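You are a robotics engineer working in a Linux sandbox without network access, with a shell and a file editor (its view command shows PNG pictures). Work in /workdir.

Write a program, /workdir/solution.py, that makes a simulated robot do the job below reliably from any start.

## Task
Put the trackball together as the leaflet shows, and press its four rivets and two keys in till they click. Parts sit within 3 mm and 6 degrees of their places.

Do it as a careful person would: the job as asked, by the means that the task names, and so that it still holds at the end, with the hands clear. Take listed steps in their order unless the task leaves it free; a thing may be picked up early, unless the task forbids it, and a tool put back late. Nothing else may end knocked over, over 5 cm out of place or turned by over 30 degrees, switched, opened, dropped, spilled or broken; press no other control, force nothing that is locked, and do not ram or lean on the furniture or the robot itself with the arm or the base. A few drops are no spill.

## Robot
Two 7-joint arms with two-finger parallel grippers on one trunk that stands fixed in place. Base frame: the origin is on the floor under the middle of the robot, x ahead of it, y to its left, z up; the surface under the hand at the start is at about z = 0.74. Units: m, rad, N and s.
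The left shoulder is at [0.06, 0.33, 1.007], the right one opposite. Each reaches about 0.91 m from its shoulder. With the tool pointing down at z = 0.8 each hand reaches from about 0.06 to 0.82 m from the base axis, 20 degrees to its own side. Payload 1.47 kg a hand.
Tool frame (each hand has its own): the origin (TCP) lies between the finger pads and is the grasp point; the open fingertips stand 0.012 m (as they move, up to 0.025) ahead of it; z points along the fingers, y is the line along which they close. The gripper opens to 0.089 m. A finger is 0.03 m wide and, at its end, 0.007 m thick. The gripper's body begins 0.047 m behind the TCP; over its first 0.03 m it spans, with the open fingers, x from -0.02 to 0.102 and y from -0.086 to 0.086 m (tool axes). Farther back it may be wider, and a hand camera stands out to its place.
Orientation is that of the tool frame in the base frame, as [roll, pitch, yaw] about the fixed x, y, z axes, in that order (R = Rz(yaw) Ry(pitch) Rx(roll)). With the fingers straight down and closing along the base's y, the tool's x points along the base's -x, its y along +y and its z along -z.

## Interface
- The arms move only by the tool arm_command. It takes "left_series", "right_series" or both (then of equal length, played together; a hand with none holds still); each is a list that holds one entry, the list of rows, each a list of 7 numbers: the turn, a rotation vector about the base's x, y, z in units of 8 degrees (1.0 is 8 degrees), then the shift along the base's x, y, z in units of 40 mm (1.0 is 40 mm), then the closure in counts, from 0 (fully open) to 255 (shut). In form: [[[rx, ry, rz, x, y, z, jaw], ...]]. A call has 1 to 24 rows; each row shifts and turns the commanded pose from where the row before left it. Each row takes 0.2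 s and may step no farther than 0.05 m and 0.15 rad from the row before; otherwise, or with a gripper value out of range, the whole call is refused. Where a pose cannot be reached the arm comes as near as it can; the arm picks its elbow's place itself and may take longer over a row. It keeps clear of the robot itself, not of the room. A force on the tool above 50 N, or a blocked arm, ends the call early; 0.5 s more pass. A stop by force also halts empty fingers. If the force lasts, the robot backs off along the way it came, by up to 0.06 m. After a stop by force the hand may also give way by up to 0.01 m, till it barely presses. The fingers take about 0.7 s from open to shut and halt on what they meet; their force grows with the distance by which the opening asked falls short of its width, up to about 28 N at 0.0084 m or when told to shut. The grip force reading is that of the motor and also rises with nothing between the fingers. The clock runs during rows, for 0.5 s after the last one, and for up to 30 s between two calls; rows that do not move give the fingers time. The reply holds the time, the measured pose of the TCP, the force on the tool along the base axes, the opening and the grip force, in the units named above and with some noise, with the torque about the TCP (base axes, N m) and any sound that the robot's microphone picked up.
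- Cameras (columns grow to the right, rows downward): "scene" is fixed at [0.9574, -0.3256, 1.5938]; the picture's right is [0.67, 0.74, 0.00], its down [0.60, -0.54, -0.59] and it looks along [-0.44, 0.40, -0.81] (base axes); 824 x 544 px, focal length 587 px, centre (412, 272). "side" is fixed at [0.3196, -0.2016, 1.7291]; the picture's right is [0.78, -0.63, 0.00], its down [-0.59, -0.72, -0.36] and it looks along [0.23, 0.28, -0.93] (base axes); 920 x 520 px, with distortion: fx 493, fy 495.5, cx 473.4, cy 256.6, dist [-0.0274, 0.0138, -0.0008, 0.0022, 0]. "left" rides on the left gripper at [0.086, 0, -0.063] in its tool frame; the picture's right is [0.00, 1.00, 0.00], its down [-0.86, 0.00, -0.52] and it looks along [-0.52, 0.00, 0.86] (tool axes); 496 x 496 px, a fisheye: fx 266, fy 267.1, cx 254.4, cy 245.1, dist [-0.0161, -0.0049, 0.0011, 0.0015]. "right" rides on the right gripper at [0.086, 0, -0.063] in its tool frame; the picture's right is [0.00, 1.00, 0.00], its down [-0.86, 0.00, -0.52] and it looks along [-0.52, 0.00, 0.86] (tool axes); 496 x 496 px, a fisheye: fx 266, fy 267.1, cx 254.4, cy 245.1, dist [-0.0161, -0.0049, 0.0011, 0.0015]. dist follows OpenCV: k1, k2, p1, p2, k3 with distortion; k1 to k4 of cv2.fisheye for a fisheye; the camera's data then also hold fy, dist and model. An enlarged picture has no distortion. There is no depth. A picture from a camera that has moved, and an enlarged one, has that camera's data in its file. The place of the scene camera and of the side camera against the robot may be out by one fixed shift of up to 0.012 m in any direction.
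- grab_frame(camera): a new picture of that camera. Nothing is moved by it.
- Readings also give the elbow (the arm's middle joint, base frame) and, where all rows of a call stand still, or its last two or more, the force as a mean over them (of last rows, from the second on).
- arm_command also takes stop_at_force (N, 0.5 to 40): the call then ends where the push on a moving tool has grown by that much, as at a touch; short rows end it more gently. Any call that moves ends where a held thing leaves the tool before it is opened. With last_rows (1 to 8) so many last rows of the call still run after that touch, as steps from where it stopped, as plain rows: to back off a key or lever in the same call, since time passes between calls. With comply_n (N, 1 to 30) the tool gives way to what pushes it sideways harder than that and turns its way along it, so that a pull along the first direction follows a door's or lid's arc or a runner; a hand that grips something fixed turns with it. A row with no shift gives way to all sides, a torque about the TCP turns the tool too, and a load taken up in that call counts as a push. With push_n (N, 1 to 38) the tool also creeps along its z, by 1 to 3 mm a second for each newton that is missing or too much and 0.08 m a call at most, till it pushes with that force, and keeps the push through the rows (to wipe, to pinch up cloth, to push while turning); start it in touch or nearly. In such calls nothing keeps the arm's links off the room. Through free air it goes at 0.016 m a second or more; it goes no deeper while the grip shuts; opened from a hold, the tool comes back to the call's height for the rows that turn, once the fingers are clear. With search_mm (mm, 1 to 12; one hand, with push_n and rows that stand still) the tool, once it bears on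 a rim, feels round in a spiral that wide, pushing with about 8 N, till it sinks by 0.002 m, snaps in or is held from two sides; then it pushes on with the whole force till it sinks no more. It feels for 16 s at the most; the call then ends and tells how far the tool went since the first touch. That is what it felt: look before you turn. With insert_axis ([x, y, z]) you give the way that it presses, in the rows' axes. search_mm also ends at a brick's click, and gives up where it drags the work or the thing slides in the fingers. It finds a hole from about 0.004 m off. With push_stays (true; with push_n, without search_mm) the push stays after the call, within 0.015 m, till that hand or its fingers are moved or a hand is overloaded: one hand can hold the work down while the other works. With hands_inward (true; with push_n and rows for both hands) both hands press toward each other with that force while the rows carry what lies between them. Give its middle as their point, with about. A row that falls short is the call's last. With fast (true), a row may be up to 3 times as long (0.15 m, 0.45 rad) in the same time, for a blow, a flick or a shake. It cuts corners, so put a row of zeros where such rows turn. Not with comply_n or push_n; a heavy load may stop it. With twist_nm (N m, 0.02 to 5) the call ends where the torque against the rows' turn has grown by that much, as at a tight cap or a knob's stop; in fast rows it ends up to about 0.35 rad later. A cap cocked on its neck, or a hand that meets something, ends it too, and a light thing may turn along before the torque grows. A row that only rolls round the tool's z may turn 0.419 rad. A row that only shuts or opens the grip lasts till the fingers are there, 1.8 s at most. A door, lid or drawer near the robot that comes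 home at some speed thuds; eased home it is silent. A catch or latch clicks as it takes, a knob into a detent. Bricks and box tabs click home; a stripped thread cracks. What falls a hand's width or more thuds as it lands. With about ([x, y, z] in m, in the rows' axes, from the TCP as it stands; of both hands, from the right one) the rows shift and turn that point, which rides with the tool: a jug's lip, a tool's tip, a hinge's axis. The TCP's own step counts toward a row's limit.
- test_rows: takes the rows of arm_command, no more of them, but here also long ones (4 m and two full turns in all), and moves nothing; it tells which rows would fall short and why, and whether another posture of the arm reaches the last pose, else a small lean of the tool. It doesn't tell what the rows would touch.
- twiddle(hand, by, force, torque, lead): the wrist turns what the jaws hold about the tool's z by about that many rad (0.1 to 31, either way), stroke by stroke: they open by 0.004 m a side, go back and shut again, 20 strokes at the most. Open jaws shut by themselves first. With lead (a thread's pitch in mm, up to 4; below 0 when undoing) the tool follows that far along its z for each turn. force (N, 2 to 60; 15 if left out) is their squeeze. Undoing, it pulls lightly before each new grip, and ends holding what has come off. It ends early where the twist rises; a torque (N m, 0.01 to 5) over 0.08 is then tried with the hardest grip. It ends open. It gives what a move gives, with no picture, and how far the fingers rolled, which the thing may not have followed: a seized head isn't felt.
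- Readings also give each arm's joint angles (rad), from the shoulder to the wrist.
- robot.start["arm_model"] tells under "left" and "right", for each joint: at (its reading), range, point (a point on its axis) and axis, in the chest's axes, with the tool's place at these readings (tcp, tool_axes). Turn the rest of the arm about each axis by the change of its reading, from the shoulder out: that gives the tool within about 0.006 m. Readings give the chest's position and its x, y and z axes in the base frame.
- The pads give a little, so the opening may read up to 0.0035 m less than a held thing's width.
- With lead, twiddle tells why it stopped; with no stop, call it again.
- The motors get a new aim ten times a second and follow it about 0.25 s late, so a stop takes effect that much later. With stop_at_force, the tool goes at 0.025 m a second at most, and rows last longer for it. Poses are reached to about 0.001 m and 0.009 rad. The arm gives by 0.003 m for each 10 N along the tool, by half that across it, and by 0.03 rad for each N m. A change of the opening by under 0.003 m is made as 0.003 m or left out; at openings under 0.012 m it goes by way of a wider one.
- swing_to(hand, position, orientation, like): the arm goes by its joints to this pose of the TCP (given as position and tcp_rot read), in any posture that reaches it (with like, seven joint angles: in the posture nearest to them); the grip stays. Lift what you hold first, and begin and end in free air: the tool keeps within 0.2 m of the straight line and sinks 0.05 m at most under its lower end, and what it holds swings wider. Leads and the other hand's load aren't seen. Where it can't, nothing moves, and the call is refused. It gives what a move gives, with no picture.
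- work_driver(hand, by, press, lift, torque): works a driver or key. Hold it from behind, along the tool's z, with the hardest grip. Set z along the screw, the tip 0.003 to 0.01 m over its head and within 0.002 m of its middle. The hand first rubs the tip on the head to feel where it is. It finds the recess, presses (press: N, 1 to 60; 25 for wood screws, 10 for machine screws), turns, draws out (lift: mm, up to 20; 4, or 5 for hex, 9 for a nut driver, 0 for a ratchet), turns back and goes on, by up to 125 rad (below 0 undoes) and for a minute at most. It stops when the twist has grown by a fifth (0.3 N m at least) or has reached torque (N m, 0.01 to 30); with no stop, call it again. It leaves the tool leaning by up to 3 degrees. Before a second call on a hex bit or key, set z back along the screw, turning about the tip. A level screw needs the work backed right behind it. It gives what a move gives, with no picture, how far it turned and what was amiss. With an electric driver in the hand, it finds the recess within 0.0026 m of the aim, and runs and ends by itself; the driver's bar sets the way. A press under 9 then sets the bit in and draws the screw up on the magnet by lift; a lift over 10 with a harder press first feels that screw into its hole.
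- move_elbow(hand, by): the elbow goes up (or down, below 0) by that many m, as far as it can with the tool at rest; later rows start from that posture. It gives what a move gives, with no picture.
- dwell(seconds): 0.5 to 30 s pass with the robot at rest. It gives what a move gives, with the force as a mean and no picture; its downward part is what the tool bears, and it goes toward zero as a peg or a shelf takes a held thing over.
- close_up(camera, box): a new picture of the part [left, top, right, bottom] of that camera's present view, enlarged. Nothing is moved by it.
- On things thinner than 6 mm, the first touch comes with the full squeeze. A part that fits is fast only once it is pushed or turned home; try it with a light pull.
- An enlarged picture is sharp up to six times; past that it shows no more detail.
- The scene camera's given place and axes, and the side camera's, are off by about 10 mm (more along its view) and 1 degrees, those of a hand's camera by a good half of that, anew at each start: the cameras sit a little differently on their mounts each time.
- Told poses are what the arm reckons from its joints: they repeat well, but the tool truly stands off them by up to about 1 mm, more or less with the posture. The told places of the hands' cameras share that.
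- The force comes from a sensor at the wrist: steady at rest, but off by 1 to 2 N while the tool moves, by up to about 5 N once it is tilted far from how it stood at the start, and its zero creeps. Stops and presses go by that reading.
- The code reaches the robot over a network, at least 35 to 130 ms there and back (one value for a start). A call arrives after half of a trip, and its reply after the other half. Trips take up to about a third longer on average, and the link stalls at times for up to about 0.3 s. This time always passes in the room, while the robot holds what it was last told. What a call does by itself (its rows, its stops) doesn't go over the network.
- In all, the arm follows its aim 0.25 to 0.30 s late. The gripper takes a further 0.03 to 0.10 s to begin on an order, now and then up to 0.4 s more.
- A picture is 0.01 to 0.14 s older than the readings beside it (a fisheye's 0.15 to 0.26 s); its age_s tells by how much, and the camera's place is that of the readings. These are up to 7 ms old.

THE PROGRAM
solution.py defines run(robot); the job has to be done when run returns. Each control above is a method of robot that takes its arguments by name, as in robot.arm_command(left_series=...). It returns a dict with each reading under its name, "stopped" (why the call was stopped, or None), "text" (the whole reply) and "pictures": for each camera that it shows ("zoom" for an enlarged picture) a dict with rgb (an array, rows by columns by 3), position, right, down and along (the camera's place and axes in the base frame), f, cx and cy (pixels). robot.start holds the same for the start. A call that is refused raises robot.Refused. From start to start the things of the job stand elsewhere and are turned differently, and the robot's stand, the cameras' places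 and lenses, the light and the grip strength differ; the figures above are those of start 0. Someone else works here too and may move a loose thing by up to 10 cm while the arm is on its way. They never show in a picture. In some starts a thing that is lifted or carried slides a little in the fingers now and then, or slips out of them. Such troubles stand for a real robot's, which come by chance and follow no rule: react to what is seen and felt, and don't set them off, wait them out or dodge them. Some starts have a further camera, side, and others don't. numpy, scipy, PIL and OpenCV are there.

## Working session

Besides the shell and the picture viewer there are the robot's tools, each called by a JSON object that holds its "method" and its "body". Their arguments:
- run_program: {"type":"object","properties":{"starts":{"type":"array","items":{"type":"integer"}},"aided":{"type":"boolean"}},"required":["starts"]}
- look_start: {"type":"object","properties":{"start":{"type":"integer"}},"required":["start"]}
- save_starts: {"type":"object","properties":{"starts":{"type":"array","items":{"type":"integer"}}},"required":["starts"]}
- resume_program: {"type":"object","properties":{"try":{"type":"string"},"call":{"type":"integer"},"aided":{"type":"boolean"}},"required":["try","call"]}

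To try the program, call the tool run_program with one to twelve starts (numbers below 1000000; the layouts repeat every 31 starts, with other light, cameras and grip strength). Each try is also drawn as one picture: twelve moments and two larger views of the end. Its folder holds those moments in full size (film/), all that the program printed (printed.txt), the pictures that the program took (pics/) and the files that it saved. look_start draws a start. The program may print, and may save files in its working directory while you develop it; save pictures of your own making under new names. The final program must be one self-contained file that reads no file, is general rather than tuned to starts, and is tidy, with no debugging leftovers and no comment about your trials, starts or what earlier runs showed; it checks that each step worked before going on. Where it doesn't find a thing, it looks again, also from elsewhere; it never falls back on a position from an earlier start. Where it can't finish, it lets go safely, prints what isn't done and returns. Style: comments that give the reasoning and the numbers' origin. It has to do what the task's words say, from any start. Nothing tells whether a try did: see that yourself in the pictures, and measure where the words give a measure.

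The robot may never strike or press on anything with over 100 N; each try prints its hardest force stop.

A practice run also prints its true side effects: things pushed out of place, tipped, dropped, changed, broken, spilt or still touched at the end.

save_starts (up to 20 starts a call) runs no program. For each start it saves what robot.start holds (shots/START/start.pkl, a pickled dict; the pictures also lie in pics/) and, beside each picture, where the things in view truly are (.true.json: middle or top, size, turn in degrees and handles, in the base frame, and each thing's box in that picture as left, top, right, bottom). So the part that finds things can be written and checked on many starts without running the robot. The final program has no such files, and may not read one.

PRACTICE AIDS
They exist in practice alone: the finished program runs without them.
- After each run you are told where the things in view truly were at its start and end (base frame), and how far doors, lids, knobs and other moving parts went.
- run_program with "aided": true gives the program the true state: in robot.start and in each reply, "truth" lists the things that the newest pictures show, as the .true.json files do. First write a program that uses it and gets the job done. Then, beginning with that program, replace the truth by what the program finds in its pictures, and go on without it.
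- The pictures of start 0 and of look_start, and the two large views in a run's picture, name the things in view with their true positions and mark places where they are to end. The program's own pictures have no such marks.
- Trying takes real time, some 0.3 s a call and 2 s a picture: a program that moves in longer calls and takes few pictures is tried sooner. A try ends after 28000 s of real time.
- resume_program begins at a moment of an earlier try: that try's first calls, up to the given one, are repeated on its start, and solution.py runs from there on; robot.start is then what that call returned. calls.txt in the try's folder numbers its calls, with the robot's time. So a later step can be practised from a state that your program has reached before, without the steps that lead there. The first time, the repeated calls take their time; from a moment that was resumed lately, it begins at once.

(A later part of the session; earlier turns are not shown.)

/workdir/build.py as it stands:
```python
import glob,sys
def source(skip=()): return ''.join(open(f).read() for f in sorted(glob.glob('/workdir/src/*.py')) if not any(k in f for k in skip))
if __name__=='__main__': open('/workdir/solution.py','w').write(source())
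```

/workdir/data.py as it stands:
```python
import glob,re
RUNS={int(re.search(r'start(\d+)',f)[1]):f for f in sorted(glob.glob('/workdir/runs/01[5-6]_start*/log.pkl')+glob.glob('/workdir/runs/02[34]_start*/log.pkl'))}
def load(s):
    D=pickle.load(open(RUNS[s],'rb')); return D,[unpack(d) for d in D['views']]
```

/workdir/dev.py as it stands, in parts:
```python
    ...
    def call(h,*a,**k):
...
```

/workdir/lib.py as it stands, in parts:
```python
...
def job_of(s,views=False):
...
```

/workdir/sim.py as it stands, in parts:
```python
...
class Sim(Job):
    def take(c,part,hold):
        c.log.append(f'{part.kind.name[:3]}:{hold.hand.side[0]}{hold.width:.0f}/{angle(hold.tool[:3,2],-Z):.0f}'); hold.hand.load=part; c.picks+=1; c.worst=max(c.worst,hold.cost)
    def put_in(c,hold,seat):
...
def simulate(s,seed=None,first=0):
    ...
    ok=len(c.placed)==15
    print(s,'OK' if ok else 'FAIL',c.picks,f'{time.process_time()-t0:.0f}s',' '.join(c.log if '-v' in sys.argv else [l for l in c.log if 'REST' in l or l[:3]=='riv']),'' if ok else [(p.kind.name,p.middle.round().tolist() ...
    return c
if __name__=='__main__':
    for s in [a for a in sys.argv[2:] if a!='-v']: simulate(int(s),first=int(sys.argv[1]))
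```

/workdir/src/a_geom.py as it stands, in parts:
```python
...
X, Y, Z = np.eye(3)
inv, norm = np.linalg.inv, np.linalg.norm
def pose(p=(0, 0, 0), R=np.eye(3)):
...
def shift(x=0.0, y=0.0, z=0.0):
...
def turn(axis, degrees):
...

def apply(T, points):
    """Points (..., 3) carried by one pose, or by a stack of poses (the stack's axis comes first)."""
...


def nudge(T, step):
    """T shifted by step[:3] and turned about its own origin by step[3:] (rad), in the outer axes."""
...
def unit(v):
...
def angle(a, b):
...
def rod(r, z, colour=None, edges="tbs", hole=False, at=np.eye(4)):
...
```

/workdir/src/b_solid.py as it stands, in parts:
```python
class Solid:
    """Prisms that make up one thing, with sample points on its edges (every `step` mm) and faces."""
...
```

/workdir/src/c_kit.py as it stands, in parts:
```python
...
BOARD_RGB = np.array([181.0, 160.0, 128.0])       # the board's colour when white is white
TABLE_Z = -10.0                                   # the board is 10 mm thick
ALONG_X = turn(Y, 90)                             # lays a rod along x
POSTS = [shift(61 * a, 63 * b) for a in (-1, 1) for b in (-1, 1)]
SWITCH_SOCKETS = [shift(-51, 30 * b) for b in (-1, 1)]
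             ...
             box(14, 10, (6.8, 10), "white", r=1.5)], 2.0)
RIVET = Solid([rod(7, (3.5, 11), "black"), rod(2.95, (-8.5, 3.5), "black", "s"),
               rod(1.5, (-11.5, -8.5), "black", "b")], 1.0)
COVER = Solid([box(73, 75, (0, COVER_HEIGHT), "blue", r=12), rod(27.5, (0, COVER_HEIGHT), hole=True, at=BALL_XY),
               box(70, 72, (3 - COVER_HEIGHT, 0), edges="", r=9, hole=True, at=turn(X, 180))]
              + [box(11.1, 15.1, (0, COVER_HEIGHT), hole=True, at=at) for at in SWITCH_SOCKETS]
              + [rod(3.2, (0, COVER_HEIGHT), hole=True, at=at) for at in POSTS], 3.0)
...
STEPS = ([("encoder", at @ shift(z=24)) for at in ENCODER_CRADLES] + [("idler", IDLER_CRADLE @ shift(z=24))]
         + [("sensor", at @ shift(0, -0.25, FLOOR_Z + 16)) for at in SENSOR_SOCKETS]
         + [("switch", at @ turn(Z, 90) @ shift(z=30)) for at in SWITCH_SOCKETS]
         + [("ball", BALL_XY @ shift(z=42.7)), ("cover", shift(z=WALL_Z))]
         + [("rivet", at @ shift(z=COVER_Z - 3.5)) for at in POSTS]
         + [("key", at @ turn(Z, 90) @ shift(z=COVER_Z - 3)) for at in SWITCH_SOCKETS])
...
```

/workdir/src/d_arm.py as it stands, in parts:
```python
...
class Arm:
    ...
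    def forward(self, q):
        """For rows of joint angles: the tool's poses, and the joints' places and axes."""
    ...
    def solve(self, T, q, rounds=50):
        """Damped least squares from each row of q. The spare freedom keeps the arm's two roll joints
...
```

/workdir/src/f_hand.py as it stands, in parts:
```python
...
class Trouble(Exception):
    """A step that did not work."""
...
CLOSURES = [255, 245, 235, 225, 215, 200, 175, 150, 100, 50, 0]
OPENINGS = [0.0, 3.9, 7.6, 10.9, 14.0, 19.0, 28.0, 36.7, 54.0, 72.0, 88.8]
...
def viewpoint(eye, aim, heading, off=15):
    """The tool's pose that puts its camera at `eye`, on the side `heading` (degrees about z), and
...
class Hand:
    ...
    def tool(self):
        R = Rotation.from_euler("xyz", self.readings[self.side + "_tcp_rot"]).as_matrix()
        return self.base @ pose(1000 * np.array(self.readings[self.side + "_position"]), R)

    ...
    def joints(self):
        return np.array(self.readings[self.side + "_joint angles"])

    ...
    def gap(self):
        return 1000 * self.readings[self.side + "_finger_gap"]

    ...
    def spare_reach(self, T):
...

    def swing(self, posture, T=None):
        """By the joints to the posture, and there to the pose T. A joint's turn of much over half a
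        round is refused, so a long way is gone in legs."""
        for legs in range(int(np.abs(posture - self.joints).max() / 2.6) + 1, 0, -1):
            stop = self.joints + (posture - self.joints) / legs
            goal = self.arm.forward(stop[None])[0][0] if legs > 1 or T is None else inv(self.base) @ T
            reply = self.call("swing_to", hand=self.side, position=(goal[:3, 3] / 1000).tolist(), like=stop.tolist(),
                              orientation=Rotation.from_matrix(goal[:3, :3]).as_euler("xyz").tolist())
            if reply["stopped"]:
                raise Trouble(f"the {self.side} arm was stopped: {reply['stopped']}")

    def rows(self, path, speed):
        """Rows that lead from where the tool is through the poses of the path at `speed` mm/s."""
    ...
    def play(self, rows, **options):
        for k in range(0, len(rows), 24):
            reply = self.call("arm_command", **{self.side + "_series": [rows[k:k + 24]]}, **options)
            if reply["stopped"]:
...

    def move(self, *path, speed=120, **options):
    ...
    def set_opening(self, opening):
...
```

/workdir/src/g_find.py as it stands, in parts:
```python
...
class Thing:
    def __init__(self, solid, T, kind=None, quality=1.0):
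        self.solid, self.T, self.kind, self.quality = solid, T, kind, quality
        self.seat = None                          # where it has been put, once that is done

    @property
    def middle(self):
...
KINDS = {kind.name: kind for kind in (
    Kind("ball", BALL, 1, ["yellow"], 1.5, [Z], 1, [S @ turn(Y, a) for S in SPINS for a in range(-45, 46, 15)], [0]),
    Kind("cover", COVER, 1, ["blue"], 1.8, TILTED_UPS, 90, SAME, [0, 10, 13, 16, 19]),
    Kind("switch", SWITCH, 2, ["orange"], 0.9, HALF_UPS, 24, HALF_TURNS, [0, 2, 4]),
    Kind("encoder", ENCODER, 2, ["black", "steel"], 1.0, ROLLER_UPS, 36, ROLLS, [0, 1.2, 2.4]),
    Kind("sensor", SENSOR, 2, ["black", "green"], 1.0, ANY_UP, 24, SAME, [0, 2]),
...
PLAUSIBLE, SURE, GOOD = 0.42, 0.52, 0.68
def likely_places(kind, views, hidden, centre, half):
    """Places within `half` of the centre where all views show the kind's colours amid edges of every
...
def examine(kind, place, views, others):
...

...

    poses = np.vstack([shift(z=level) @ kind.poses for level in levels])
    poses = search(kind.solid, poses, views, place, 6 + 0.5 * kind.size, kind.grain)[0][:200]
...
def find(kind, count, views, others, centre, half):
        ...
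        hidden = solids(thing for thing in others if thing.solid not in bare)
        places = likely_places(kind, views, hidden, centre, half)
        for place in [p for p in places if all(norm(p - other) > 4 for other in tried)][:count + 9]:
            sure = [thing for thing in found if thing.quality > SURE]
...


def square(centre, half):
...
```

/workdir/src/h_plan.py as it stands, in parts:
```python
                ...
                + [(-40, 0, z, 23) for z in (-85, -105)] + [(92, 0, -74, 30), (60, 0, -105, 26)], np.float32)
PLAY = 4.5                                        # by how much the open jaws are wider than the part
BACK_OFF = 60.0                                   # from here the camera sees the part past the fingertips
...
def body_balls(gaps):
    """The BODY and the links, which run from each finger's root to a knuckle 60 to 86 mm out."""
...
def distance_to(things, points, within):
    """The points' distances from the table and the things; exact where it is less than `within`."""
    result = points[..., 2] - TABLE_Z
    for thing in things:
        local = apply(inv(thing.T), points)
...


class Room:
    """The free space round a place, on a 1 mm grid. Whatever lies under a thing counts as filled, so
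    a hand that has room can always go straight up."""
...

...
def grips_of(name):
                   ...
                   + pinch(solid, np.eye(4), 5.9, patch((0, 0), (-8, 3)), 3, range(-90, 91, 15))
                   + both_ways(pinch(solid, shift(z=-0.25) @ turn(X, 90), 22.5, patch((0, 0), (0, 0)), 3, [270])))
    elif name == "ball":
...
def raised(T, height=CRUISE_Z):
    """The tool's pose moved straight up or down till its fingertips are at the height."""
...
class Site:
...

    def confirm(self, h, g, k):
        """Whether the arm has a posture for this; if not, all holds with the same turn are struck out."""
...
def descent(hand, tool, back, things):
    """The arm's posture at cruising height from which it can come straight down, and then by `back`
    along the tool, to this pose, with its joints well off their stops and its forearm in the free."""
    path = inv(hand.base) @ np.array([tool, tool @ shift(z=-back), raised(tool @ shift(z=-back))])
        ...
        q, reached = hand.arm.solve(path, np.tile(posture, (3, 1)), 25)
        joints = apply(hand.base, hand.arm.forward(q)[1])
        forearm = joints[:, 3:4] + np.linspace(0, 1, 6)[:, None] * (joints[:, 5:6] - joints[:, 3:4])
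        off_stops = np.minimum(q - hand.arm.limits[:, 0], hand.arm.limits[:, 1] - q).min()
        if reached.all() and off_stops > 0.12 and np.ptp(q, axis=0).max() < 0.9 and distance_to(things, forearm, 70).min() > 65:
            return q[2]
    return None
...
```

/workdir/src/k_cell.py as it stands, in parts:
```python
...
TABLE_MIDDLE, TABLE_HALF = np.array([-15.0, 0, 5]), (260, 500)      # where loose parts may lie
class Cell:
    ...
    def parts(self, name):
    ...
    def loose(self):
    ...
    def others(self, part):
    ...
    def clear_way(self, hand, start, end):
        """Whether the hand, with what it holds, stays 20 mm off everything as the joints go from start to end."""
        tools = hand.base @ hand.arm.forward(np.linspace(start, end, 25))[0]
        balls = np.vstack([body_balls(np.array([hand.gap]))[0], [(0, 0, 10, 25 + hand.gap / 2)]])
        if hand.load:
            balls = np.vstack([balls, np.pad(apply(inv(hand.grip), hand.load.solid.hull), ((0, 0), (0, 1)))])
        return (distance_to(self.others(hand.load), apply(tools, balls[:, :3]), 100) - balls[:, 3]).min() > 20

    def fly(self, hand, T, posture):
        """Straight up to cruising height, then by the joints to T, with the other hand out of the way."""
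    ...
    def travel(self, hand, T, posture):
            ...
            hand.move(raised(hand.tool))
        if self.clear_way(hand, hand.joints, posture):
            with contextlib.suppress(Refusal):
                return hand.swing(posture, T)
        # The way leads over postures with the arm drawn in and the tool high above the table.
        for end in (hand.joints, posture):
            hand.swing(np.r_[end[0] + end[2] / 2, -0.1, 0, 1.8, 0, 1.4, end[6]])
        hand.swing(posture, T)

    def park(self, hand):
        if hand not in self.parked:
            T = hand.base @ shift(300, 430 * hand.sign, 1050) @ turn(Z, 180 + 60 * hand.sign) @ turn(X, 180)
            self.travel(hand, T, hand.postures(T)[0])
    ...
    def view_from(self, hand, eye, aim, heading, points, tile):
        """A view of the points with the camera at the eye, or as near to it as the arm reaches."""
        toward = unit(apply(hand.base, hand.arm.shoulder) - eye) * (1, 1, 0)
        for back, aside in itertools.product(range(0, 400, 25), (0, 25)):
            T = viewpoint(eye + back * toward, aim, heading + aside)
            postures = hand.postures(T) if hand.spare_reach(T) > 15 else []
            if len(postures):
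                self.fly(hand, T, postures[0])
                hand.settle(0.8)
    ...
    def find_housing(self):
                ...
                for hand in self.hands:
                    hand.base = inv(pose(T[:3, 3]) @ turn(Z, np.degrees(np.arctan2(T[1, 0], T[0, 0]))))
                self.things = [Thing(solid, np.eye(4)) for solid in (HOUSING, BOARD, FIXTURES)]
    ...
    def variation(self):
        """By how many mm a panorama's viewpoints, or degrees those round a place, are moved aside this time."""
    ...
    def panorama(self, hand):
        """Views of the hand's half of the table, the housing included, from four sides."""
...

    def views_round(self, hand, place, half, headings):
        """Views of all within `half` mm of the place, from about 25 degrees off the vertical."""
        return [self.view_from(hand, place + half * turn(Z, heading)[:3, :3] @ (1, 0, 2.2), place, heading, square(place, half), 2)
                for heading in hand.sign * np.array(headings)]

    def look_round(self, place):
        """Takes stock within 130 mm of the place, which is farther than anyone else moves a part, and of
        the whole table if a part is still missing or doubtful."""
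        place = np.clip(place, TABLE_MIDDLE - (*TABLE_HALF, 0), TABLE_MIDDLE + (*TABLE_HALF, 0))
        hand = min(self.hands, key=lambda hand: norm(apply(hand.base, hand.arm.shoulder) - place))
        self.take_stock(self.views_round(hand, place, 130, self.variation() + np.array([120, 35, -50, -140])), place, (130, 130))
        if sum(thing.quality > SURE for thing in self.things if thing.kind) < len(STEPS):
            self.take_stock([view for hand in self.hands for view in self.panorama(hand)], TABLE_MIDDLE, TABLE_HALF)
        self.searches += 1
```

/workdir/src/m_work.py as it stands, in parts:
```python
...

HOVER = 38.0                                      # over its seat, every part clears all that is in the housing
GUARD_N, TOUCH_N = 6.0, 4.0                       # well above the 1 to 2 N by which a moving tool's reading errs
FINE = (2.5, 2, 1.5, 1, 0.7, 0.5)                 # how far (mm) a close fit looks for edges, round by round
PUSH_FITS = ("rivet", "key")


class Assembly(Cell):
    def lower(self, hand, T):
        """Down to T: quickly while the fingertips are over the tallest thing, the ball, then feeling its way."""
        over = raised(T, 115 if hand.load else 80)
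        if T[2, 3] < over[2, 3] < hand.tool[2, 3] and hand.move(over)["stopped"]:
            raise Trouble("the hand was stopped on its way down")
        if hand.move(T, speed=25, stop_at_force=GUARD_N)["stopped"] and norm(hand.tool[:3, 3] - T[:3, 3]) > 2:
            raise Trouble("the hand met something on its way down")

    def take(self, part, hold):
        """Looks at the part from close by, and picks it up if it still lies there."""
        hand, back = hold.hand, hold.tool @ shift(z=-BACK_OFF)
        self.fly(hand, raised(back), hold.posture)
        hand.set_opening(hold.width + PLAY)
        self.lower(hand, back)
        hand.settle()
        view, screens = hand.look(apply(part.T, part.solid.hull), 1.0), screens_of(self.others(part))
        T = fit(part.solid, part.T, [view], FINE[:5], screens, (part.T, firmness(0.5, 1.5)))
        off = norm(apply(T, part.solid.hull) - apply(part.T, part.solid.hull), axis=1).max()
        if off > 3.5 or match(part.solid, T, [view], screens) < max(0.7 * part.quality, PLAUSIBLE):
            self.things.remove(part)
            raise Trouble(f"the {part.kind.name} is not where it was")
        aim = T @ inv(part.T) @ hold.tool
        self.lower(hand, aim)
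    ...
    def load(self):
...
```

View /workdir/v/m.jpg

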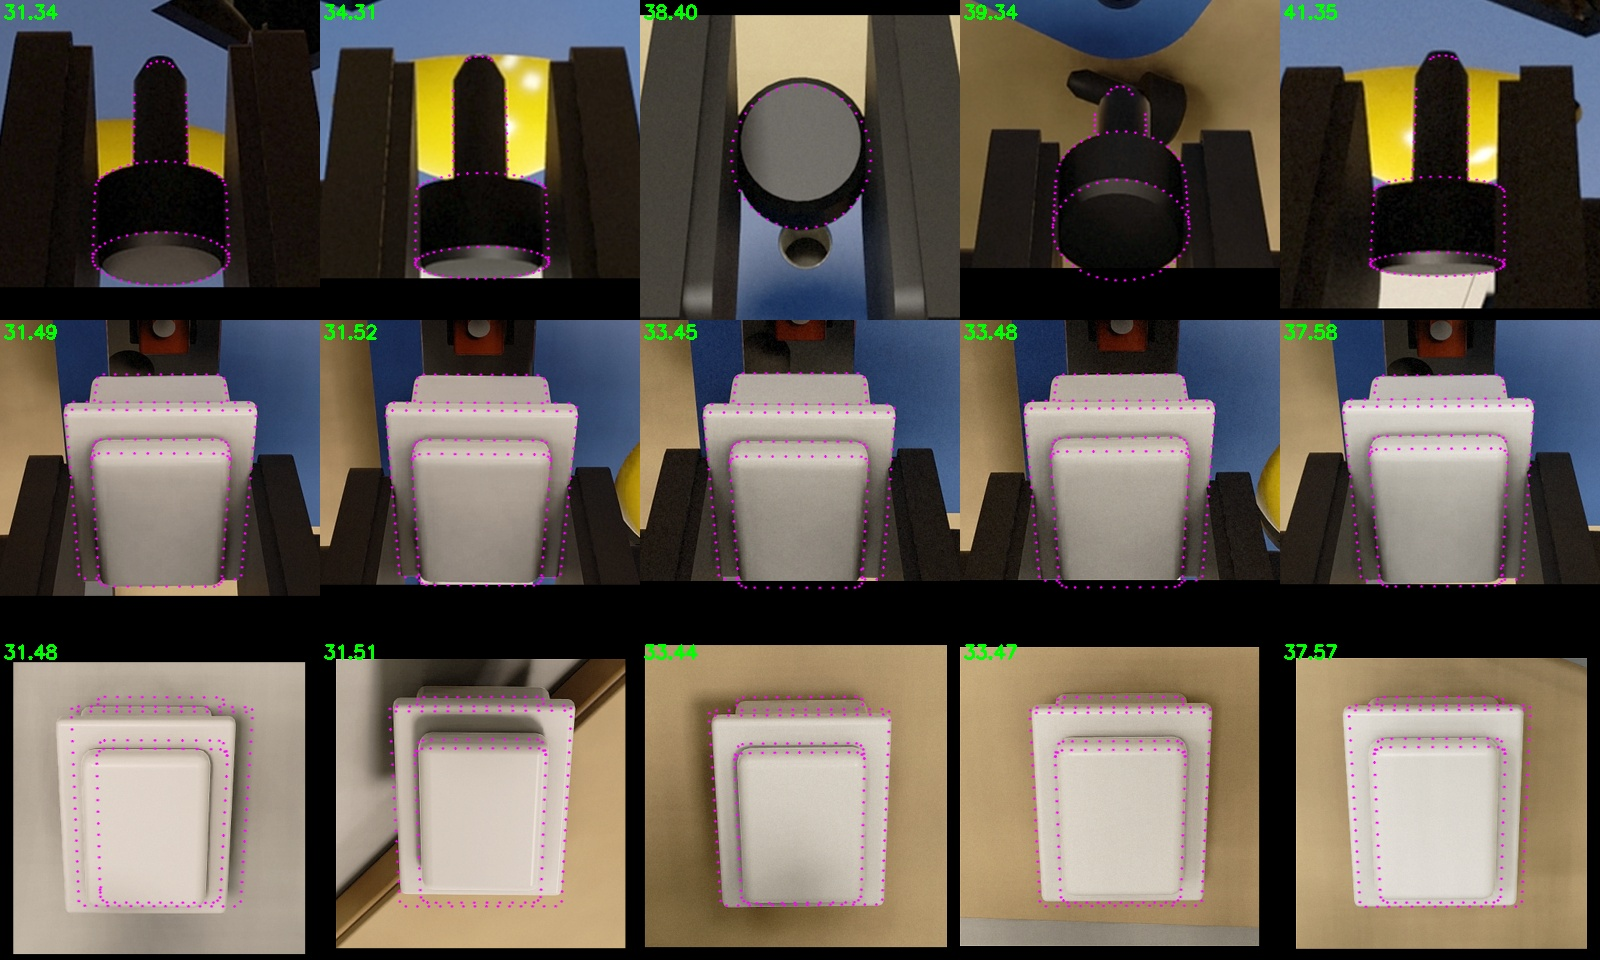

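```bash
cd /workdir && grep -c "cover would not" runs/026*/printed.txt | grep -v ":0"; grep -c "no cover is" runs/026*/printed.txt | grep -v ":0"; for s in $(grep -l "cover would not" runs/026*/printed.txt); do echo $s; grep -m1 -A16 "== 8 cover" $s | cut -c1-170; done | head -70
```

```text
runs/026_start34/printed.txt:6
runs/026_start35/printed.txt:1
runs/026_start37/printed.txt:1
runs/026_start40/printed.txt:6
runs/026_start34/printed.txt:4
runs/026_start35/printed.txt:10
runs/026_start37/printed.txt:6
runs/026_start39/printed.txt:6
runs/026_start34/printed.txt
== 8 cover t 509 call 322 cpu 77 MB 481
  took cover [37.0, -256.3, 16.9] left 29.8 gap 28.8 lean 30 cost 4.8 match 0.66 of 0.89 off [-0.9, 0.6, -0.8] pic 24 
  held [-1.2, 0.1, -0.2, 0.9, -0.4, 0.3] 0.56 pic 25
  feel True off [0.5, 0.5, -0.1] part at [0.3, 0.1, 23.9] lean 30
  audit 8:0.88/0.4,-0.1,0 pic 26
== 9 rivet t 564 call 355 cpu 79 MB 481
  took rivet [-124.8, -112.1, 6.9] right 14.0 gap 13.7 lean 59 cost 6.1 match 0.88 of 0.82 off [0.0, 1.1, 0.2] pic 27 
    REFUSED the right hand's swing_to was refused: it found no way there; nothing moved
  held [-0.1, -1.4, 0.1, -0.0, 0.3, 0.0] 0.88 pic 28
  feel True off [-0.1, 0.7, 0.1] part at [-60.3, -62.7, 59.2] lean 30
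  audit 8:0.88/0.9,0.2,0 9:0.86/0.5,1.4,2 pic 29
== 10 rivet t 631 call 388 cpu 96 MB 481
  took rivet [-131.1, -272.2, 7.3] left 14.0 gap 13.7 lean 60 cost 6.4 match 0.9 of 0.84 off [-1.5, 0.8, -0.8] pic 30 
  held [-1.8, 0.7, -0.5, 0.1, -1.8, -0.1] 0.86 pic 31
    [407] 4.0 FORCE tip [-67.4, 68.3, 66.0] gap 13.7
    [408] search  tip [-73.2, 69.2, 55.2] gap 13.7
  feel True off [-6.0, 0.3, -4.7] part at [-65.7, 62.9, 54.3] lean 28
runs/026_start35/printed.txt
== 8 cover t 1076 call 569 cpu 151 MB 469
  took cover [24.9, -190.0, 16.8] right 29.8 gap 28.9 lean 20 cost 2.9 match 0.85 of 0.85 off [-0.0, -0.6, -0.1] pic 37 
  held [-0.2, 0.8, 0.0, 0.3, -0.0, 0.0] 0.93 pic 38
  feel True off [0.6, 0.2, 0.7] part at [0.7, 0.4, 24.8] lean 20
  audit 8:0.88/0.2,-0.1,0 pic 39
== 9 rivet t 1125 call 603 cpu 154 MB 469
  took rivet [-102.6, -205.5, 7.2] left 14.0 gap 13.6 lean 29 cost 5.6 match 0.88 of 0.81 off [-0.2, -0.1, -0.5] pic 40 
  laid down [-146.4, -45.8, 5.6] lean 13 
== 9 rivet t 1166 call 620 cpu 162 MB 469
  took rivet [-146.2, -45.7, 5.5] right 14.0 gap 13.6 lean 63 cost 5.4 match 0.91 of 0.81 off [0.6, 0.2, 0.2] pic 41 
  held [0.4, -1.3, 0.4, 0.0, 0.3, -0.0] 0.82 pic 42
    [640] 4.0 FORCE tip [-69.7, -67.2, 67.8] gap 13.6
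    [641] search  tip [-70.2, -67.1, 58.8] gap 13.6
  feel True off [-2.1, 0.3, -3.2] part at [-61.6, -63.2, 54.1] lean 10
  audit 8:0.89/1.3,0.0,0 9:0.86/0.3,1.1,1 pic 43
== 10 rivet t 1241 call 653 cpu 171 MB 469
  took rivet [-129.6, -117.5, 7.0] right 14.0 gap 13.9 lean 1 cost 2.7 match 0.89 of 0.8 off [-0.2, 0.4, -0.1] pic 44 
runs/026_start37/printed.txt
== 8 cover t 708 call 421 cpu 101 MB 472
  took cover [48.0, -246.2, 16.8] right 40.5 gap 38.4 lean 20 cost 2.8 match 0.88 of 0.84 off [0.5, 0.4, -0.0] pic 31 
    [437] 4.0 FORCE tip [72.4, -216.0, 31.7] gap 38.4
  laid down [35.0, -180.0, 0.0] lean 20 
== 8 cover t 748 call 439 cpu 104 MB 472
  took cover [35.0, -180.0, 16.5] right 29.8 gap 34.0 lean 20 cost 2.9 match 0.91 of 0.84 off [-2.7, -1.3, 0.3] pic 32 the cover is not where it was
Step 9, put in the cover: the cover is not where it was.
  stock 4 gone [] new cov[32,-182,17]0.81/0
== 8 cover t 775 call 459 cpu 106 MB 472
  took cover [32.4, -181.5, 16.8] right 29.8 gap 28.8 lean 20 cost 3.0 match 0.86 of 0.81 off [1.0, 0.7, 0.3] pic 33 
  held [-0.6, 0.7, 0.3, 0.2, -0.2, -0.0] 0.93 pic 34
  feel True off [-0.3, -0.2, 0.5] part at [-0.0, -0.2, 24.8] lean 20
  audit 8:0.88/0.6,0.2,0 pic 35
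== 9 rivet t 823 call 493 cpu 109 MB 472
  took rivet [-80.0, -139.6, 11.6] right 14.0 gap 14.0 lean 4 cost 2.1 match 0.94 of 0.74 off [-0.4, 0.3, -0.4] pic 36 
  held [0.4, 0.1, 0.7, 0.2, 2.4, -0.0] 0.94 pic 37
    [510] 4.0 FORCE tip [-68.7, -67.2, 68.3] gap 14.0
runs/026_start40/printed.txt
== 8 cover t 776 call 449 cpu 128 MB 488
  took cover [57.1, -201.3, 16.7] right 46.5 gap 45.9 lean 20 cost 2.9 match 0.89 of 0.84 off [-0.3, -0.6, 0.2] pic 31 
    REFUSED the right hand's swing_to was refused: it found no way there; nothing moved
  laid down [35.0, -180.0, 0.0] lean 20 
== 8 cover t 821 call 471 cpu 130 MB 488
  took cover [35.0, -180.0, 16.5] left 29.8 gap 28.8 lean 30 cost 3.6 match 0.87 of 0.84 off [-0.0, -0.1, 0.9] pic 32 
  held [-0.8, 0.3, 0.0, 0.1, -0.1, 0.2] 0.91 pic 33
  feel True off [1.1, 0.2, 0.9] part at [1.1, 0.4, 24.9] lean 30
  audit 8:0.89/1.3,0.6,0 pic 34
== 9 rivet t 874 call 506 cpu 133 MB 488
  took rivet [-46.0, -345.3, -4.5] right 14.0 gap 13.7 lean 41 cost 4.1 match 0.88 of 0.75 off [0.4, 0.6, -0.1] pic 35 
  held [0.4, 0.0, 0.8, -0.2, -1.3, 0.1] 0.83 pic 36
    [525] 4.0 FORCE tip [-65.0, -69.6, 71.1] gap 13.7
    [526] search  tip [-67.5, -65.1, 64.7] gap 14.0
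  feel False off [-9.3, 8.9, 15.2] part at [-68.6, -54.9, 75.5] lean 29
```

```bash
cd /workdir && cp -r src src_026 && python3 - <<'E'
import re
def sub(f,a,b):
    p=f'src/{f}.py'; s=open(p).read(); assert s.count(a)==1,(f,a,s.count(a)); open(p,'w').write(s.replace(a,b))
sub('c_kit','''RIVET = Solid([rod(7, (3.5, 11), "black"), rod(2.95, (-8.5, 3.5), "black", "s"),
               rod(1.5, (-11.5, -8.5), "black", "b")], 1.0)''',
'''# The top of a rivet's head is bevelled, and so glossy that it may look grey.
RIVET = Solid([rod(7, (3.8, 10.7), "black"), rod(6.2, (10.7, 11.4), "grey", "t"), rod(2.95, (-8.5, 3.8), "black", "s"),
               rod(1.5, (-11.5, -8.5), "black", "b")], 1.0)''')
sub('c_kit','''TABLE_Z = -10.0                                   # the board is 10 mm thick
''','''TABLE_Z = -10.0                                   # the board is 10 mm thick
WALL_Y = -625.0                                   # the table's right end stands against the room's wall
''')
s=open('src/c_kit.py').read().replace('WALL_Z','RIM_Z'); open('src/c_kit.py','w').write(s)
s=open('src/g_find.py').read().replace('WALL_Z','RIM_Z'); open('src/g_find.py','w').write(s)
sub('f_hand','''    def swing(self, posture, T=None):
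        """By the joints to the posture, and there to the pose T. A joint's turn of much over half a
        round is refused, so a long way is gone in legs."""
        for legs in range(int(np.abs(posture - self.joints).max() / 2.6) + 1, 0, -1):
            stop = self.joints + (posture - self.joints) / legs
            goal = self.arm.forward(stop[None])[0][0] if legs > 1 or T is None else inv(self.base) @ T
            reply = self.call("swing_to", hand=self.side, position=(goal[:3, 3] / 1000).tolist(), like=stop.tolist(),
                              orientation=Rotation.from_matrix(goal[:3, :3]).as_euler("xyz").tolist())
            if reply["stopped"]:
                raise Trouble(f"the {self.side} arm was stopped: {reply['stopped']}")
''','''    def swing(self, posture, T=None, splits=4):
        """By the joints to the posture, and there to the pose T. A way that is refused, as a long one
        with a load often is, is gone in halves, and a short one by rows."""
        goal = self.arm.forward(posture[None])[0][0] if T is None else inv(self.base) @ T
        try:
            reply = self.call("swing_to", hand=self.side, position=(goal[:3, 3] / 1000).tolist(), like=posture.tolist(),
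                              orientation=Rotation.from_matrix(goal[:3, :3]).as_euler("xyz").tolist())
        except Refusal:
            if splits:
                self.swing((self.joints + posture) / 2, None, splits - 1)
                return self.swing(posture, T, splits - 1)
            reply = self.move(self.base @ goal)
        if reply["stopped"] or norm((self.tool - self.base @ goal)[:3, 3]) > 20:
            raise Trouble(f"the {self.side} arm did not get there ({reply['stopped'] or 'it fell short'})")
''')
sub('h_plan','''    """The points' distances from the table and the things; exact where it is less than `within`."""
    result = points[..., 2] - TABLE_Z
''','''    """The points' distances from the table, the wall and the things; exact where it is less than `within`."""
    result = np.minimum(points[..., 2] - TABLE_Z, points[..., 1] - WALL_Y)
''')
sub('h_plan','''class Room:
''','''def arm_room(hand, postures, things, gap):
    """For each of the postures, the room (mm) round the forearm and that round the hand with what it holds."""
    tools, joints, _ = hand.arm.forward(postures)
    elbow, wrist = np.split(apply(hand.base, joints[:, [3, 5]]), 2, 1)
    forearm = elbow + np.linspace(0, 1, 6)[:, None] * (wrist - elbow)
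    balls = np.vstack([body_balls(np.array([gap]))[0], [(0, 0, 10, 25 + gap / 2)]])
    if hand.load:
        balls = np.vstack([balls, np.pad(apply(inv(hand.grip), hand.load.solid.hull), ((0, 0), (0, 1)))])
    return (distance_to(things, forearm, 100).min(1) - FOREARM_R,
            (distance_to(things, apply(hand.base @ tools, balls[:, :3]), 100) - balls[:, 3]).min(1))


class Room:
''')
sub('h_plan','''PLAY = 4.5 ''','''FOREARM_R, BERTH = 60.0, 20.0                     # a swinging arm keeps this berth from everything
PLAY = 4.5 ''')
sub('h_plan','''    along the tool, to this pose, with its joints well off their stops and its forearm in the free."""''',
'''    along the tool, to this pose, with its joints well off their stops and the arm in the free."""''')
sub('h_plan','''        joints = apply(hand.base, hand.arm.forward(q)[1])
        forearm = joints[:, 3:4] + np.linspace(0, 1, 6)[:, None] * (joints[:, 5:6] - joints[:, 3:4])
        off_stops = np.minimum(q - hand.arm.limits[:, 0], hand.arm.limits[:, 1] - q).min()
        if reached.all() and off_stops > 0.12 and np.ptp(q, axis=0).max() < 0.9 and distance_to(things, forearm, 70).min() > 65:
''','''        forearm, gripper = arm_room(hand, q, things, 60.0)
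        off_stops = np.minimum(q - hand.arm.limits[:, 0], hand.arm.limits[:, 1] - q).min()
        if reached.all() and off_stops > 0.12 and np.ptp(q, axis=0).max() < 0.9 and min(*forearm, gripper[2]) > BERTH:
''')
sub('h_plan','shift(z=-0.25) @ turn(X, 90), 22.5','turn(X, 90), 23')
sub('k_cell','''        """Whether the hand, with what it holds, stays 20 mm off everything as the joints go from start to end."""
        tools = hand.base @ hand.arm.forward(np.linspace(start, end, 25))[0]
        balls = np.vstack([body_balls(np.array([hand.gap]))[0], [(0, 0, 10, 25 + hand.gap / 2)]])
        if hand.load:
            balls = np.vstack([balls, np.pad(apply(inv(hand.grip), hand.load.solid.hull), ((0, 0), (0, 1)))])
        return (distance_to(self.others(hand.load), apply(tools, balls[:, :3]), 100) - balls[:, 3]).min() > 20
''','''        """Whether the arm keeps its berth as the joints go from start to end. Its ends are taken as they are."""
        room = np.min(arm_room(hand, np.linspace(start, end, 25), self.others(hand.load), hand.gap), 0)
        return room.min() >= min(BERTH, room[0], room[-1])
''')
E
cat > sim2.py <<'E'
# kinematic simulation with joints: counts the ways that are not clear
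from lib import *
import collections
STAT=collections.Counter(); BADWAYS=[]
def fake_call(h,control,**a):
    if control=='swing_to': q=np.array(a['like'])
    elif control=='arm_command':
        T=inv(h.base)@h.tool; q=h.joints
        for r in np.array(a[h.side+'_series'][0]):
            T=nudge(T,np.r_[r[3:6]*40,np.radians(r[:3]*8)])
        q=h.arm.solve(T,q[None],15)[0][0]
        gap=np.interp(-h.closure,-np.array(CLOSURES,float),OPENINGS); h.readings[h.side+'_finger_gap']=(max(gap,h.width) if h.load else gap)/1000
    else: return {'stopped':None}
    T=h.arm.forward(q[None])[0][0]
    h.readings.update({h.side+'_joint angles':q.tolist(),h.side+'_position':(T[:3,3]/1000).tolist(),h.side+'_tcp_rot':Rotation.from_matrix(T[:3,:3]).as_euler('xyz').tolist()})
    return {'stopped':None}
Hand.call=fake_call; Hand.look=lambda *a:None
swing0=Hand.swing
def swing(h,q,T=None):
    c=h.cell; ok=c.clear_way(h,h.joints,q); STAT['swing']+=1
    if not ok: STAT['UNCLEAR']+=1; print('   unclear',h.side,h.joints,q,[x.min().round() for x in arm_room(h,np.linspace(h.joints,q,25),c.others(h.load),h.gap)])
    if h.load:
        P=(h.base@h.arm.forward(np.linspace(h.joints,q,25))[0]); tip=apply(P,25*Z[None])[:,0]
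        c.top=max(c.top,tip[:,2].max()); c.out=min(c.out,tip[:,0].min())
    swing0(h,q,T)
Hand.swing=swing
class Sim(Job):
    def travel(c,hand,T,posture):
        n=STAT['swing']; c.top=0; c.out=0; q0=hand.joints; Job.travel(c,hand,T,posture)
        STAT['load' if hand.load else 'empty',STAT['swing']-n]+=1
        if hand.load: CARRY.append((c.top,c.out,STAT['swing']-n))
    def take(c,part,hold):
        hand,back=hold.hand,hold.tool@shift(z=-BACK_OFF)
        c.fly(hand,raised(back),hold.posture); hand.set_opening(hold.width+PLAY); hand.move(back); hand.move(hold.tool)
        hand.load,hand.grip,hand.width=part,hold.grip,hold.width; hand.set_opening(0); hand.move(raised(hand.tool))
        c.log.append(f'{part.kind.name[:3]}:{hold.hand.side[0]}{hold.width:.0f}/{angle(hold.tool[:3,2],-Z):.0f}'); c.picks+=1
    def put_in(c,hold,seat):
        h=hold.hand; c.fly(h,raised(hold.tool),hold.posture); h.move(hold.tool); p=h.load; c.let_go(h,20*Z); p.T=seat; c.log[-1]+=f'>{angle(hold.tool[:3,2],-Z):.0f}({hold.cost:.0f})'; COST.append((p.kind.name,hold.cost))
    def press(c,*a): Job.press(c,*a); return ['snap']
    def audit(c,hand,*a): c.views_round(hand,30*Z,95,(135,35,-75))
    def lay_down(c,hold): Job.lay_down(c,hold); c.log[-1]+='>REST'
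    def look_round(c,place): raise StopIteration
    def free_hands(c): return None
CARRY=[];COST=[]
def simulate(s,first=0):
    c=job_of(s); c.__class__=Sim; c.log=[]; c.picks=0; t0=time.process_time()
    for h in c.hands: h.cell=c
    for h in c.hands: c.panorama(h)
    for k,(name,seat) in enumerate(STEPS[:first]):
        p=[p for p in c.parts(name) if p.seat is None][0]; p.T=p.seat=seat; c.placed[k]=p
    try: c.assemble()
    except StopIteration: pass
    ok=len(c.placed)==15
    print(s,'OK' if ok else 'FAIL',c.picks,f'{time.process_time()-t0:.0f}s',' '.join(c.log if '-v' in sys.argv else [l for l in c.log if 'REST' in l or l[:3]=='riv']),'' if ok else [(p.kind.name,p.middle.round().tolist(),p.T[:3,2].round(2).tolist()) for p in c.parts(STEPS[min(set(range(15))-set(c.placed))][0]) if p.seat is None],flush=True)
if __name__=='__main__':
    for s in [a for a in sys.argv[2:] if a!='-v']: simulate(int(s),first=int(sys.argv[1]))
    print(STAT); C=np.array(CARRY); print('carry top',np.percentile(C[:,0],[50,75,90,97,100]).round(),'out',np.percentile(C[:,1],[50,25,10,3,0]).round())
    for k in KINDS: print(k,np.sort([x for n,x in COST if n==k]).round(1)[[0,-4,-3,-2,-1]] if sum(n==k for n,x in COST)>3 else '')
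E
(python3 sim2.py 0 2 3 10 9 > v/s1.txt 2>&1 &  python3 sim2.py 0 1 14 17 6 > v/s2.txt 2>&1; wait); cut -c1-250 v/s1.txt v/s2.txt
```

```text
2 OK 16 55s riv:r14/62>10(4) riv:r14/62>10(4) riv:r14/59>30(6) riv:r14/20>REST riv:l14/63>10(5) 
Step 12, put in the rivet: the right arm did not get there (it fell short).
3 FAIL 12 51s riv:l14/60>30(5) riv:l14/59>30(5) riv:r14/22 [('rivet', [-43.0, -118.0, 7.0], [-0.8, 0.59, 0.03]), ('rivet', [50.0, -99.0, 7.0], [0.96, -0.28, -0.04])]
Step 12, put in the rivet: the right arm did not get there (it fell short).
10 FAIL 12 32s riv:r14/51>20(4) riv:r14/13>60(6) riv:r14/1 [('rivet', [-5.0, -327.0, 1.0], [0.48, -0.8, -0.35]), ('rivet', [-87.0, -106.0, 7.0], [0.17, -0.99, 0.02])]
Step 4, put in the sensor: the left arm did not get there (it fell short).
9 FAIL 4 17s  [('sensor', [105.0, 84.0, 17.0], [-0.01, 0.0, 1.0]), ('sensor', [25.0, 185.0, 17.0], [-0.01, 0.0, 1.0])]
Counter({'swing': 279, ('empty', 1): 235, ('load', 1): 41})
carry top [152. 157. 164. 168. 171.] out [-130. -147. -185. -219. -226.]
ball 
cover 
switch [ 2.   2.1  2.2  3.7 10.7]
encoder [2.4 2.9 3.  3.2 3.6]
sensor [1.9 2.5 3.1 3.1 3.4]
rivet [3.6 5.4 5.5 6.3 6.4]
idler [2.5 2.5 2.5 2.8 2.9]
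key 
1 OK 18 89s riv:r14/50>20(4) riv:r14/1>REST riv:l14/63>10(4) riv:r14/20>REST riv:r14/63>10(4) riv:r23/0>REST riv:l14/60>30(6) 
Step 11, put in the rivet: the right arm did not get there (it fell short).
14 FAIL 11 31s riv:r14/11>60(6) riv:r14/41 [('rivet', [-127.0, -133.0, 7.0], [0.77, 0.64, 0.01]), ('rivet', [-104.0, -208.0, 7.0], [0.97, 0.23, -0.0]), ('rivet', [-117.0, -305.0, 7.0], [1.0, 0.07, -0.0])]
Step 5, put in the sensor: the right arm did not get there (it fell short).
17 FAIL 5 25s  [('sensor', [157.0, 79.0, -2.0], [0.95, 0.24, 0.22])]
Step 9, put in the cover: the right arm did not get there (it fell short).
6 FAIL 9 16s  [('cover', [48.0, -246.0, 17.0], [-0.0, 0.0, 1.0])]
Counter({'swing': 271, ('empty', 1): 226, ('load', 1): 39, ('load', 3): 1})
carry top [151. 155. 158. 183. 318.] out [-114. -145. -171. -188. -392.]
ball 
cover 
switch [ 2.   2.3  2.5  2.7 13.1]
encoder [2.5 3.  3.7 4.  6.7]
sensor [2.  2.5 2.6 2.6 3.2]
rivet [3.6 3.9 4.5 5.9 6. ]
idler [2.5 2.5 2.5 2.5 2.8]
key 
```

```bash
cd /workdir && python3 - <<'E'
s=open('sim2.py').read()
s=s.replace("if control=='swing_to': q=np.array(a['like'])","if control=='swing_to': q=h.arm.solve(pose(1000*np.array(a['position']),Rotation.from_euler('xyz',a['orientation']).as_matrix()),np.array([a['like']]),15)[0][0]")
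open('sim2.py','w').write(s)
def sub(f,a,b):
    p=f'src/{f}.py'; s=open(p).read(); assert s.count(a)==1,(f,a,s.count(a)); open(p,'w').write(s.replace(a,b))
sub('k_cell','''        if self.clear_way(hand, hand.joints, posture):
            with contextlib.suppress(Refusal):
                return hand.swing(posture, T)
        # The way leads over postures with the arm drawn in and the tool high above the table.
        for end in (hand.joints, posture):
            hand.swing(np.r_[end[0] + end[2] / 2, -0.1, 0, 1.8, 0, 1.4, end[6]])
        hand.swing(posture, T)
''','''        if not self.clear_way(hand, hand.joints, posture):
            # The way leads over postures with the arm drawn in, turned no farther out than straight ahead.
            for end in (hand.joints, posture):
                hand.swing(np.r_[hand.sign * min(hand.sign * end[0], 0), -0.1, 0, 2.0, 0, 1.2, end[6]])
        hand.swing(posture, T)
''')
sub('k_cell','shift(300, 430 * hand.sign, 1050)','shift(300, 400 * hand.sign, 1050)')
sub('k_cell','''        toward = unit(apply(hand.base, hand.arm.shoulder) - eye) * (1, 1, 0)
        for back, aside in itertools.product(range(0, 400, 25), (0, 25)):
            T = viewpoint(eye + back * toward, aim, heading + aside)
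            postures = hand.postures(T) if hand.spare_reach(T) > 15 else []
            if len(postures):
''','''        toward = unit(apply(hand.base, hand.arm.shoulder * (1, 0.6, 1)) - eye) * (1, 1, 0)
        for back, aside in itertools.product(range(0, 400, 25), (0, 25)):
            T = viewpoint(eye + back * toward, aim, heading + aside)
            postures = hand.postures(T)[:1] if hand.spare_reach(T) > 15 else []
            if len(postures) and np.min(arm_room(hand, postures, self.things, hand.gap)) > BERTH:
''')
E
(python3 sim2.py 0 2 3 10 9 -v > v/s1.txt 2>&1 &  python3 sim2.py 0 1 14 17 6 -v > v/s2.txt 2>&1; wait); cut -c1-450 v/s1.txt v/s2.txt
```

```text
2 OK 16 52s enc:l41/6>15(3) enc:r41/17>15(3) idl:r34/1>15(3) sen:l22/30>30(3) sen:l22/0>0(2) swi:r12/2>0(2) swi:l12/1>0(2) bal:r57/0>15(4) cov:r55/10>10(8) riv:r14/62>10(4) riv:r14/62>10(4) riv:r14/59>30(6) riv:r14/20>REST riv:l14/63>10(5) key:r28/1>0(4) key:r28/0>0(4) 
3 OK 17 78s enc:l41/7>15(3) enc:l41/22>0(2) idl:l34/0>15(3) sen:l22/15>15(3) sen:l22/1>0(2) swi:l12/0>0(2) swi:l12/0>0(2) bal:l57/0>0(4) cov:l30/30>30(3) riv:l14/60>30(5) riv:l14/59>30(5) riv:r14/22>REST riv:r14/63>10(4) riv:r23/2>REST riv:l14/60>30(6) key:r28/17>0(4) key:r28/14>15(5) 
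10 OK 17 50s enc:r41/9>15(3) enc:l41/8>30(4) idl:r34/30>15(3) sen:l22/30>30(3) sen:r22/45>45(3) swi:l12/59>30(4) swi:l20/30>30(11) bal:r57/0>0(4) cov:r30/20>20(3) riv:r14/51>20(4) riv:r14/13>60(6) riv:r14/1>REST riv:r14/53>20(5) riv:r14/19>REST riv:l14/63>10(5) key:r28/1>0(4) key:r28/1>0(4) 
9 OK 18 55s enc:l41/7>15(3) enc:l41/16>0(3) idl:l34/0>15(3) sen:l22/30>REST sen:l22/30>30(3) sen:l22/15>15(2) swi:l12/1>0(2) swi:l20/16>15(4) bal:l57/0>15(4) cov:r46/20>REST cov:l30/30>30(3) riv:r14/42>30(6) riv:l14/59>30(5) riv:r14/52>20(17) riv:r14/19>REST riv:l14/53>20(6) key:l28/0>0(4) key:l28/1>0(4) 
Counter({'swing': 434, ('empty', 1): 362, ('load', 1): 66, ('load', 3): 2})
carry top [150. 157. 163. 171. 249.] out [-129. -145. -174. -208. -226.]
ball [3.6 3.6 3.8 3.9 4. ]
cover [2.7 2.7 2.8 3.5 8.2]
switch [ 2.   2.3  3.7  4.4 10.7]
encoder [2.4 2.9 3.  3.2 3.6]
sensor [1.9 3.  3.1 3.1 3.4]
rivet [ 3.6  6.2  6.3  6.4 16.6]
idler [2.5 2.5 2.5 2.8 2.9]
key [4.1 4.2 4.3 4.3 4.6]
1 OK 18 86s enc:l41/7>15(3) enc:l41/16>0(3) idl:r34/15>15(2) sen:r22/15>15(3) sen:l22/15>15(2) swi:l12/1>0(2) swi:l12/15>15(2) bal:r57/0>0(4) cov:r30/20>20(3) riv:r14/50>20(4) riv:r14/1>REST riv:l14/63>10(4) riv:r14/20>REST riv:r14/63>10(4) riv:r23/0>REST riv:l14/50>40(8) key:r28/1>0(4) key:r28/1>0(4) 
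14 OK 18 66s enc:l41/8>15(2) enc:l26/8>30(7) idl:l34/1>15(2) sen:l22/15>15(2) sen:l22/15>15(2) swi:l12/1>0(2) swi:r20/59>30(13) bal:l57/0>0(4) cov:l30/20>20(3) riv:r14/11>60(6) riv:r14/41>REST riv:l14/63>10(4) riv:r14/50>REST riv:r14/33>40(8) riv:r14/20>REST riv:l14/63>10(4) key:l28/1>0(4) key:l28/1>0(4) 
17 OK 20 94s enc:r41/0>15(3) enc:l41/31>30(4) idl:r34/0>15(2) sen:r22/14>15(3) sen:r22/28>REST sen:l22/32>45(3) swi:l12/26>15(3) swi:l12/30>30(3) bal:r57/0>0(4) cov:r30/20>20(3) riv:r14/61>10(4) riv:r14/30>REST riv:r14/33>40(7) riv:r14/20>REST riv:r14/63>10(4) riv:r6/30>REST riv:r14/20>REST riv:r14/63>10(5) key:r28/0>0(4) key:r28/1>0(4) 
6 OK 18 49s enc:l41/8>30(3) enc:l41/45>15(4) idl:r34/0>15(3) sen:l22/30>30(3) sen:l22/0>0(2) swi:l12/1>0(3) swi:l12/16>15(3) bal:l57/0>15(4) cov:r40/20>REST cov:r30/20>20(3) riv:r14/4>0(3) riv:r14/41>30(6) riv:r14/8>REST riv:l14/13>60(8) riv:r14/1>REST riv:l14/63>10(5) key:r28/1>0(5) key:r28/14>15(5) 
Counter({'swing': 442, ('empty', 1): 368, ('load', 1): 74})
carry top [150. 154. 160. 179. 217.] out [-128. -145. -164. -179. -289.]
ball [3.5 3.5 3.7 3.7 4.1]
cover [2.6 2.6 2.6 2.6 2.8]
switch [ 2.   2.7  2.7  3.3 13.1]
encoder [2.5 3.  3.7 4.  6.7]
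sensor [2.  2.6 2.6 3.2 3.3]
rivet [3.4 7.4 7.6 7.9 8.1]
idler [2.5 2.5 2.5 2.5 2.8]
key [4.  4.1 4.1 4.8 5.1]
```

```bash
cd /workdir && python3 - <<'E'
def sub(f,a,b):
    p=f'src/{f}.py'; s=open(p).read(); assert s.count(a)==1,(f,a,s.count(a)); open(p,'w').write(s.replace(a,b))
def cut(f,a,b,new):
    p=f'src/{f}.py'; s=open(p).read(); i=s.index(a); j=s.index(b,i) if b else len(s); open(p,'w').write(s[:i]+new+s[j:])
sub('a_geom','''def apply(T, points):''','''def level(T):
    """The pose's place and turn on the plane z = 0."""
    return shift(*T[:2, 3]) @ turn(Z, np.degrees(np.arctan2(T[1, 0], T[0, 0])))


def apply(T, points):''')
sub('k_cell','inv(pose(T[:3, 3]) @ turn(Z, np.degrees(np.arctan2(T[1, 0], T[0, 0]))))','inv(shift(z=T[2, 3]) @ level(T))')
s=open('src/g_find.py').read()
s=s.replace('''    poses = np.vstack([shift(z=level) @ kind.poses for level in levels])''','''    poses = np.vstack([shift(z=height) @ kind.poses for height in levels])''')
open('src/g_find.py','w').write(s)
sub('g_find','''        self.seat = None                          # where it has been put, once that is done
''','''        self.seat = None                          # where it has been put, once that is done
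        self.inspected = False                    # whether it has been looked at from all round
''')
sub('g_find','''        places = likely_places(kind, views, hidden, centre, half)
''','''        places = list(likely_places(kind, views, hidden, centre, half))
        if kind.solid is COVER and COVER in bare:
            places.insert(0, np.zeros(3))
''')
sub('h_plan','''    def confirm(self, h, g, k):''','''    def below(self, limits):
        """The site without the holds that cost more than their grips' limits."""
        site = copy.copy(self)
        site.cost = np.where(self.cost < limits[:, None], self.cost, np.inf)
        return site

    def confirm(self, h, g, k):''')
cut('k_cell','''    def views_round(''',None,'''    def views_round(self, hand, place, half, headings):
        """Views of all within `half` mm of the place, from about 25 degrees off the vertical."""
        return [self.view_from(hand, place + half * turn(Z, heading)[:3, :3] @ (1, 0, 2.2), place, heading, square(place, half), 2)
                for heading in hand.sign * np.array(headings)]

    def look_round(self, place):
        """Takes stock within 130 mm of the place, which is farther than anyone else moves a part, and of
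        the whole table if a part is still missing or doubtful."""
        place = np.clip(place, TABLE_MIDDLE - (*TABLE_HALF, 0), TABLE_MIDDLE + (*TABLE_HALF, 0))
        hand = min(self.hands, key=lambda hand: norm(apply(hand.base, hand.arm.shoulder) - place))
        self.take_stock(self.views_round(hand, place, 130, self.variation() + np.array([120, 35, -50, -140])), place, (130, 130))
        for part in self.loose():
            part.inspected |= np.abs(part.middle - place)[:2].max() < 130
        if sum(thing.seat is not None or thing.quality > SURE for thing in self.things if thing.kind) < len(STEPS):
            self.take_stock([view for hand in self.hands for view in self.panorama(hand)], TABLE_MIDDLE, TABLE_HALF)
        self.searches += 1
''')
cut('m_work','HOVER = 38.0','class Assembly','''HOVER = 38.0                                      # over its seat, every part clears all that is in the housing
GUARD_N, TOUCH_N = 6.0, 4.0                       # well above the 1 to 2 N by which a moving tool's reading errs
WEDGE_N = 12.0                                    # enough for a rivet's cone to bend the arm a millimetre aside
FINE = (2.5, 2, 1.5, 1, 0.7, 0.5)                 # how far (mm) a close fit looks for edges, round by round
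PUSH_FITS = ("rivet", "key")
# How far over its seat a part meets the rim, and how far aside it may be and still pass it (mm).
MOUTHS = {"encoder": (4.1, 0.6), "idler": (4.1, 0.6), "sensor": (5.4, 0.5), "switch": (6.0, 0.5),
          "ball": (5.0, 2.0), "cover": (30.0, 1.5), "rivet": (15.0, 1.1), "key": (13.0, 0.6)}
DABS = 30


class Guess:
    """Where a seat's mouth may be, sideways from where it was seen, after the dabs that have missed it.
    One camera places it to 0.45 mm across its line of sight and 0.8 mm along it, now and then far worse."""

    def __init__(self, sight, play):
        self.spots = 0.2 * np.array(list(itertools.product(range(-18, 19), repeat=2)))
        self.sight, self.play, self.misses = sight, play, []

    def passes(self, places):
        return np.exp(-(norm(np.array(places)[:, None] - self.spots, axis=2) / self.play) ** 4)

    def best(self, rise):
        """The likeliest spot. A rim that is met higher than expected by `rise` was nearer to the camera."""
        along, across = (self.spots - 0.5 * rise * self.sight[:2] / min(self.sight[2], -0.5)).T.T @ unit(self.sight[:2]), 0
        return along, across


''')
E
grep -n "Guess" -A3 src/m_work.py | head -3
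```

```text
18:class Guess:
19-    """Where a seat's mouth may be, sideways from where it was seen, after the dabs that have missed it.
20-    One camera places it to 0.45 mm across its line of sight and 0.8 mm along it, now and then far worse."""
```

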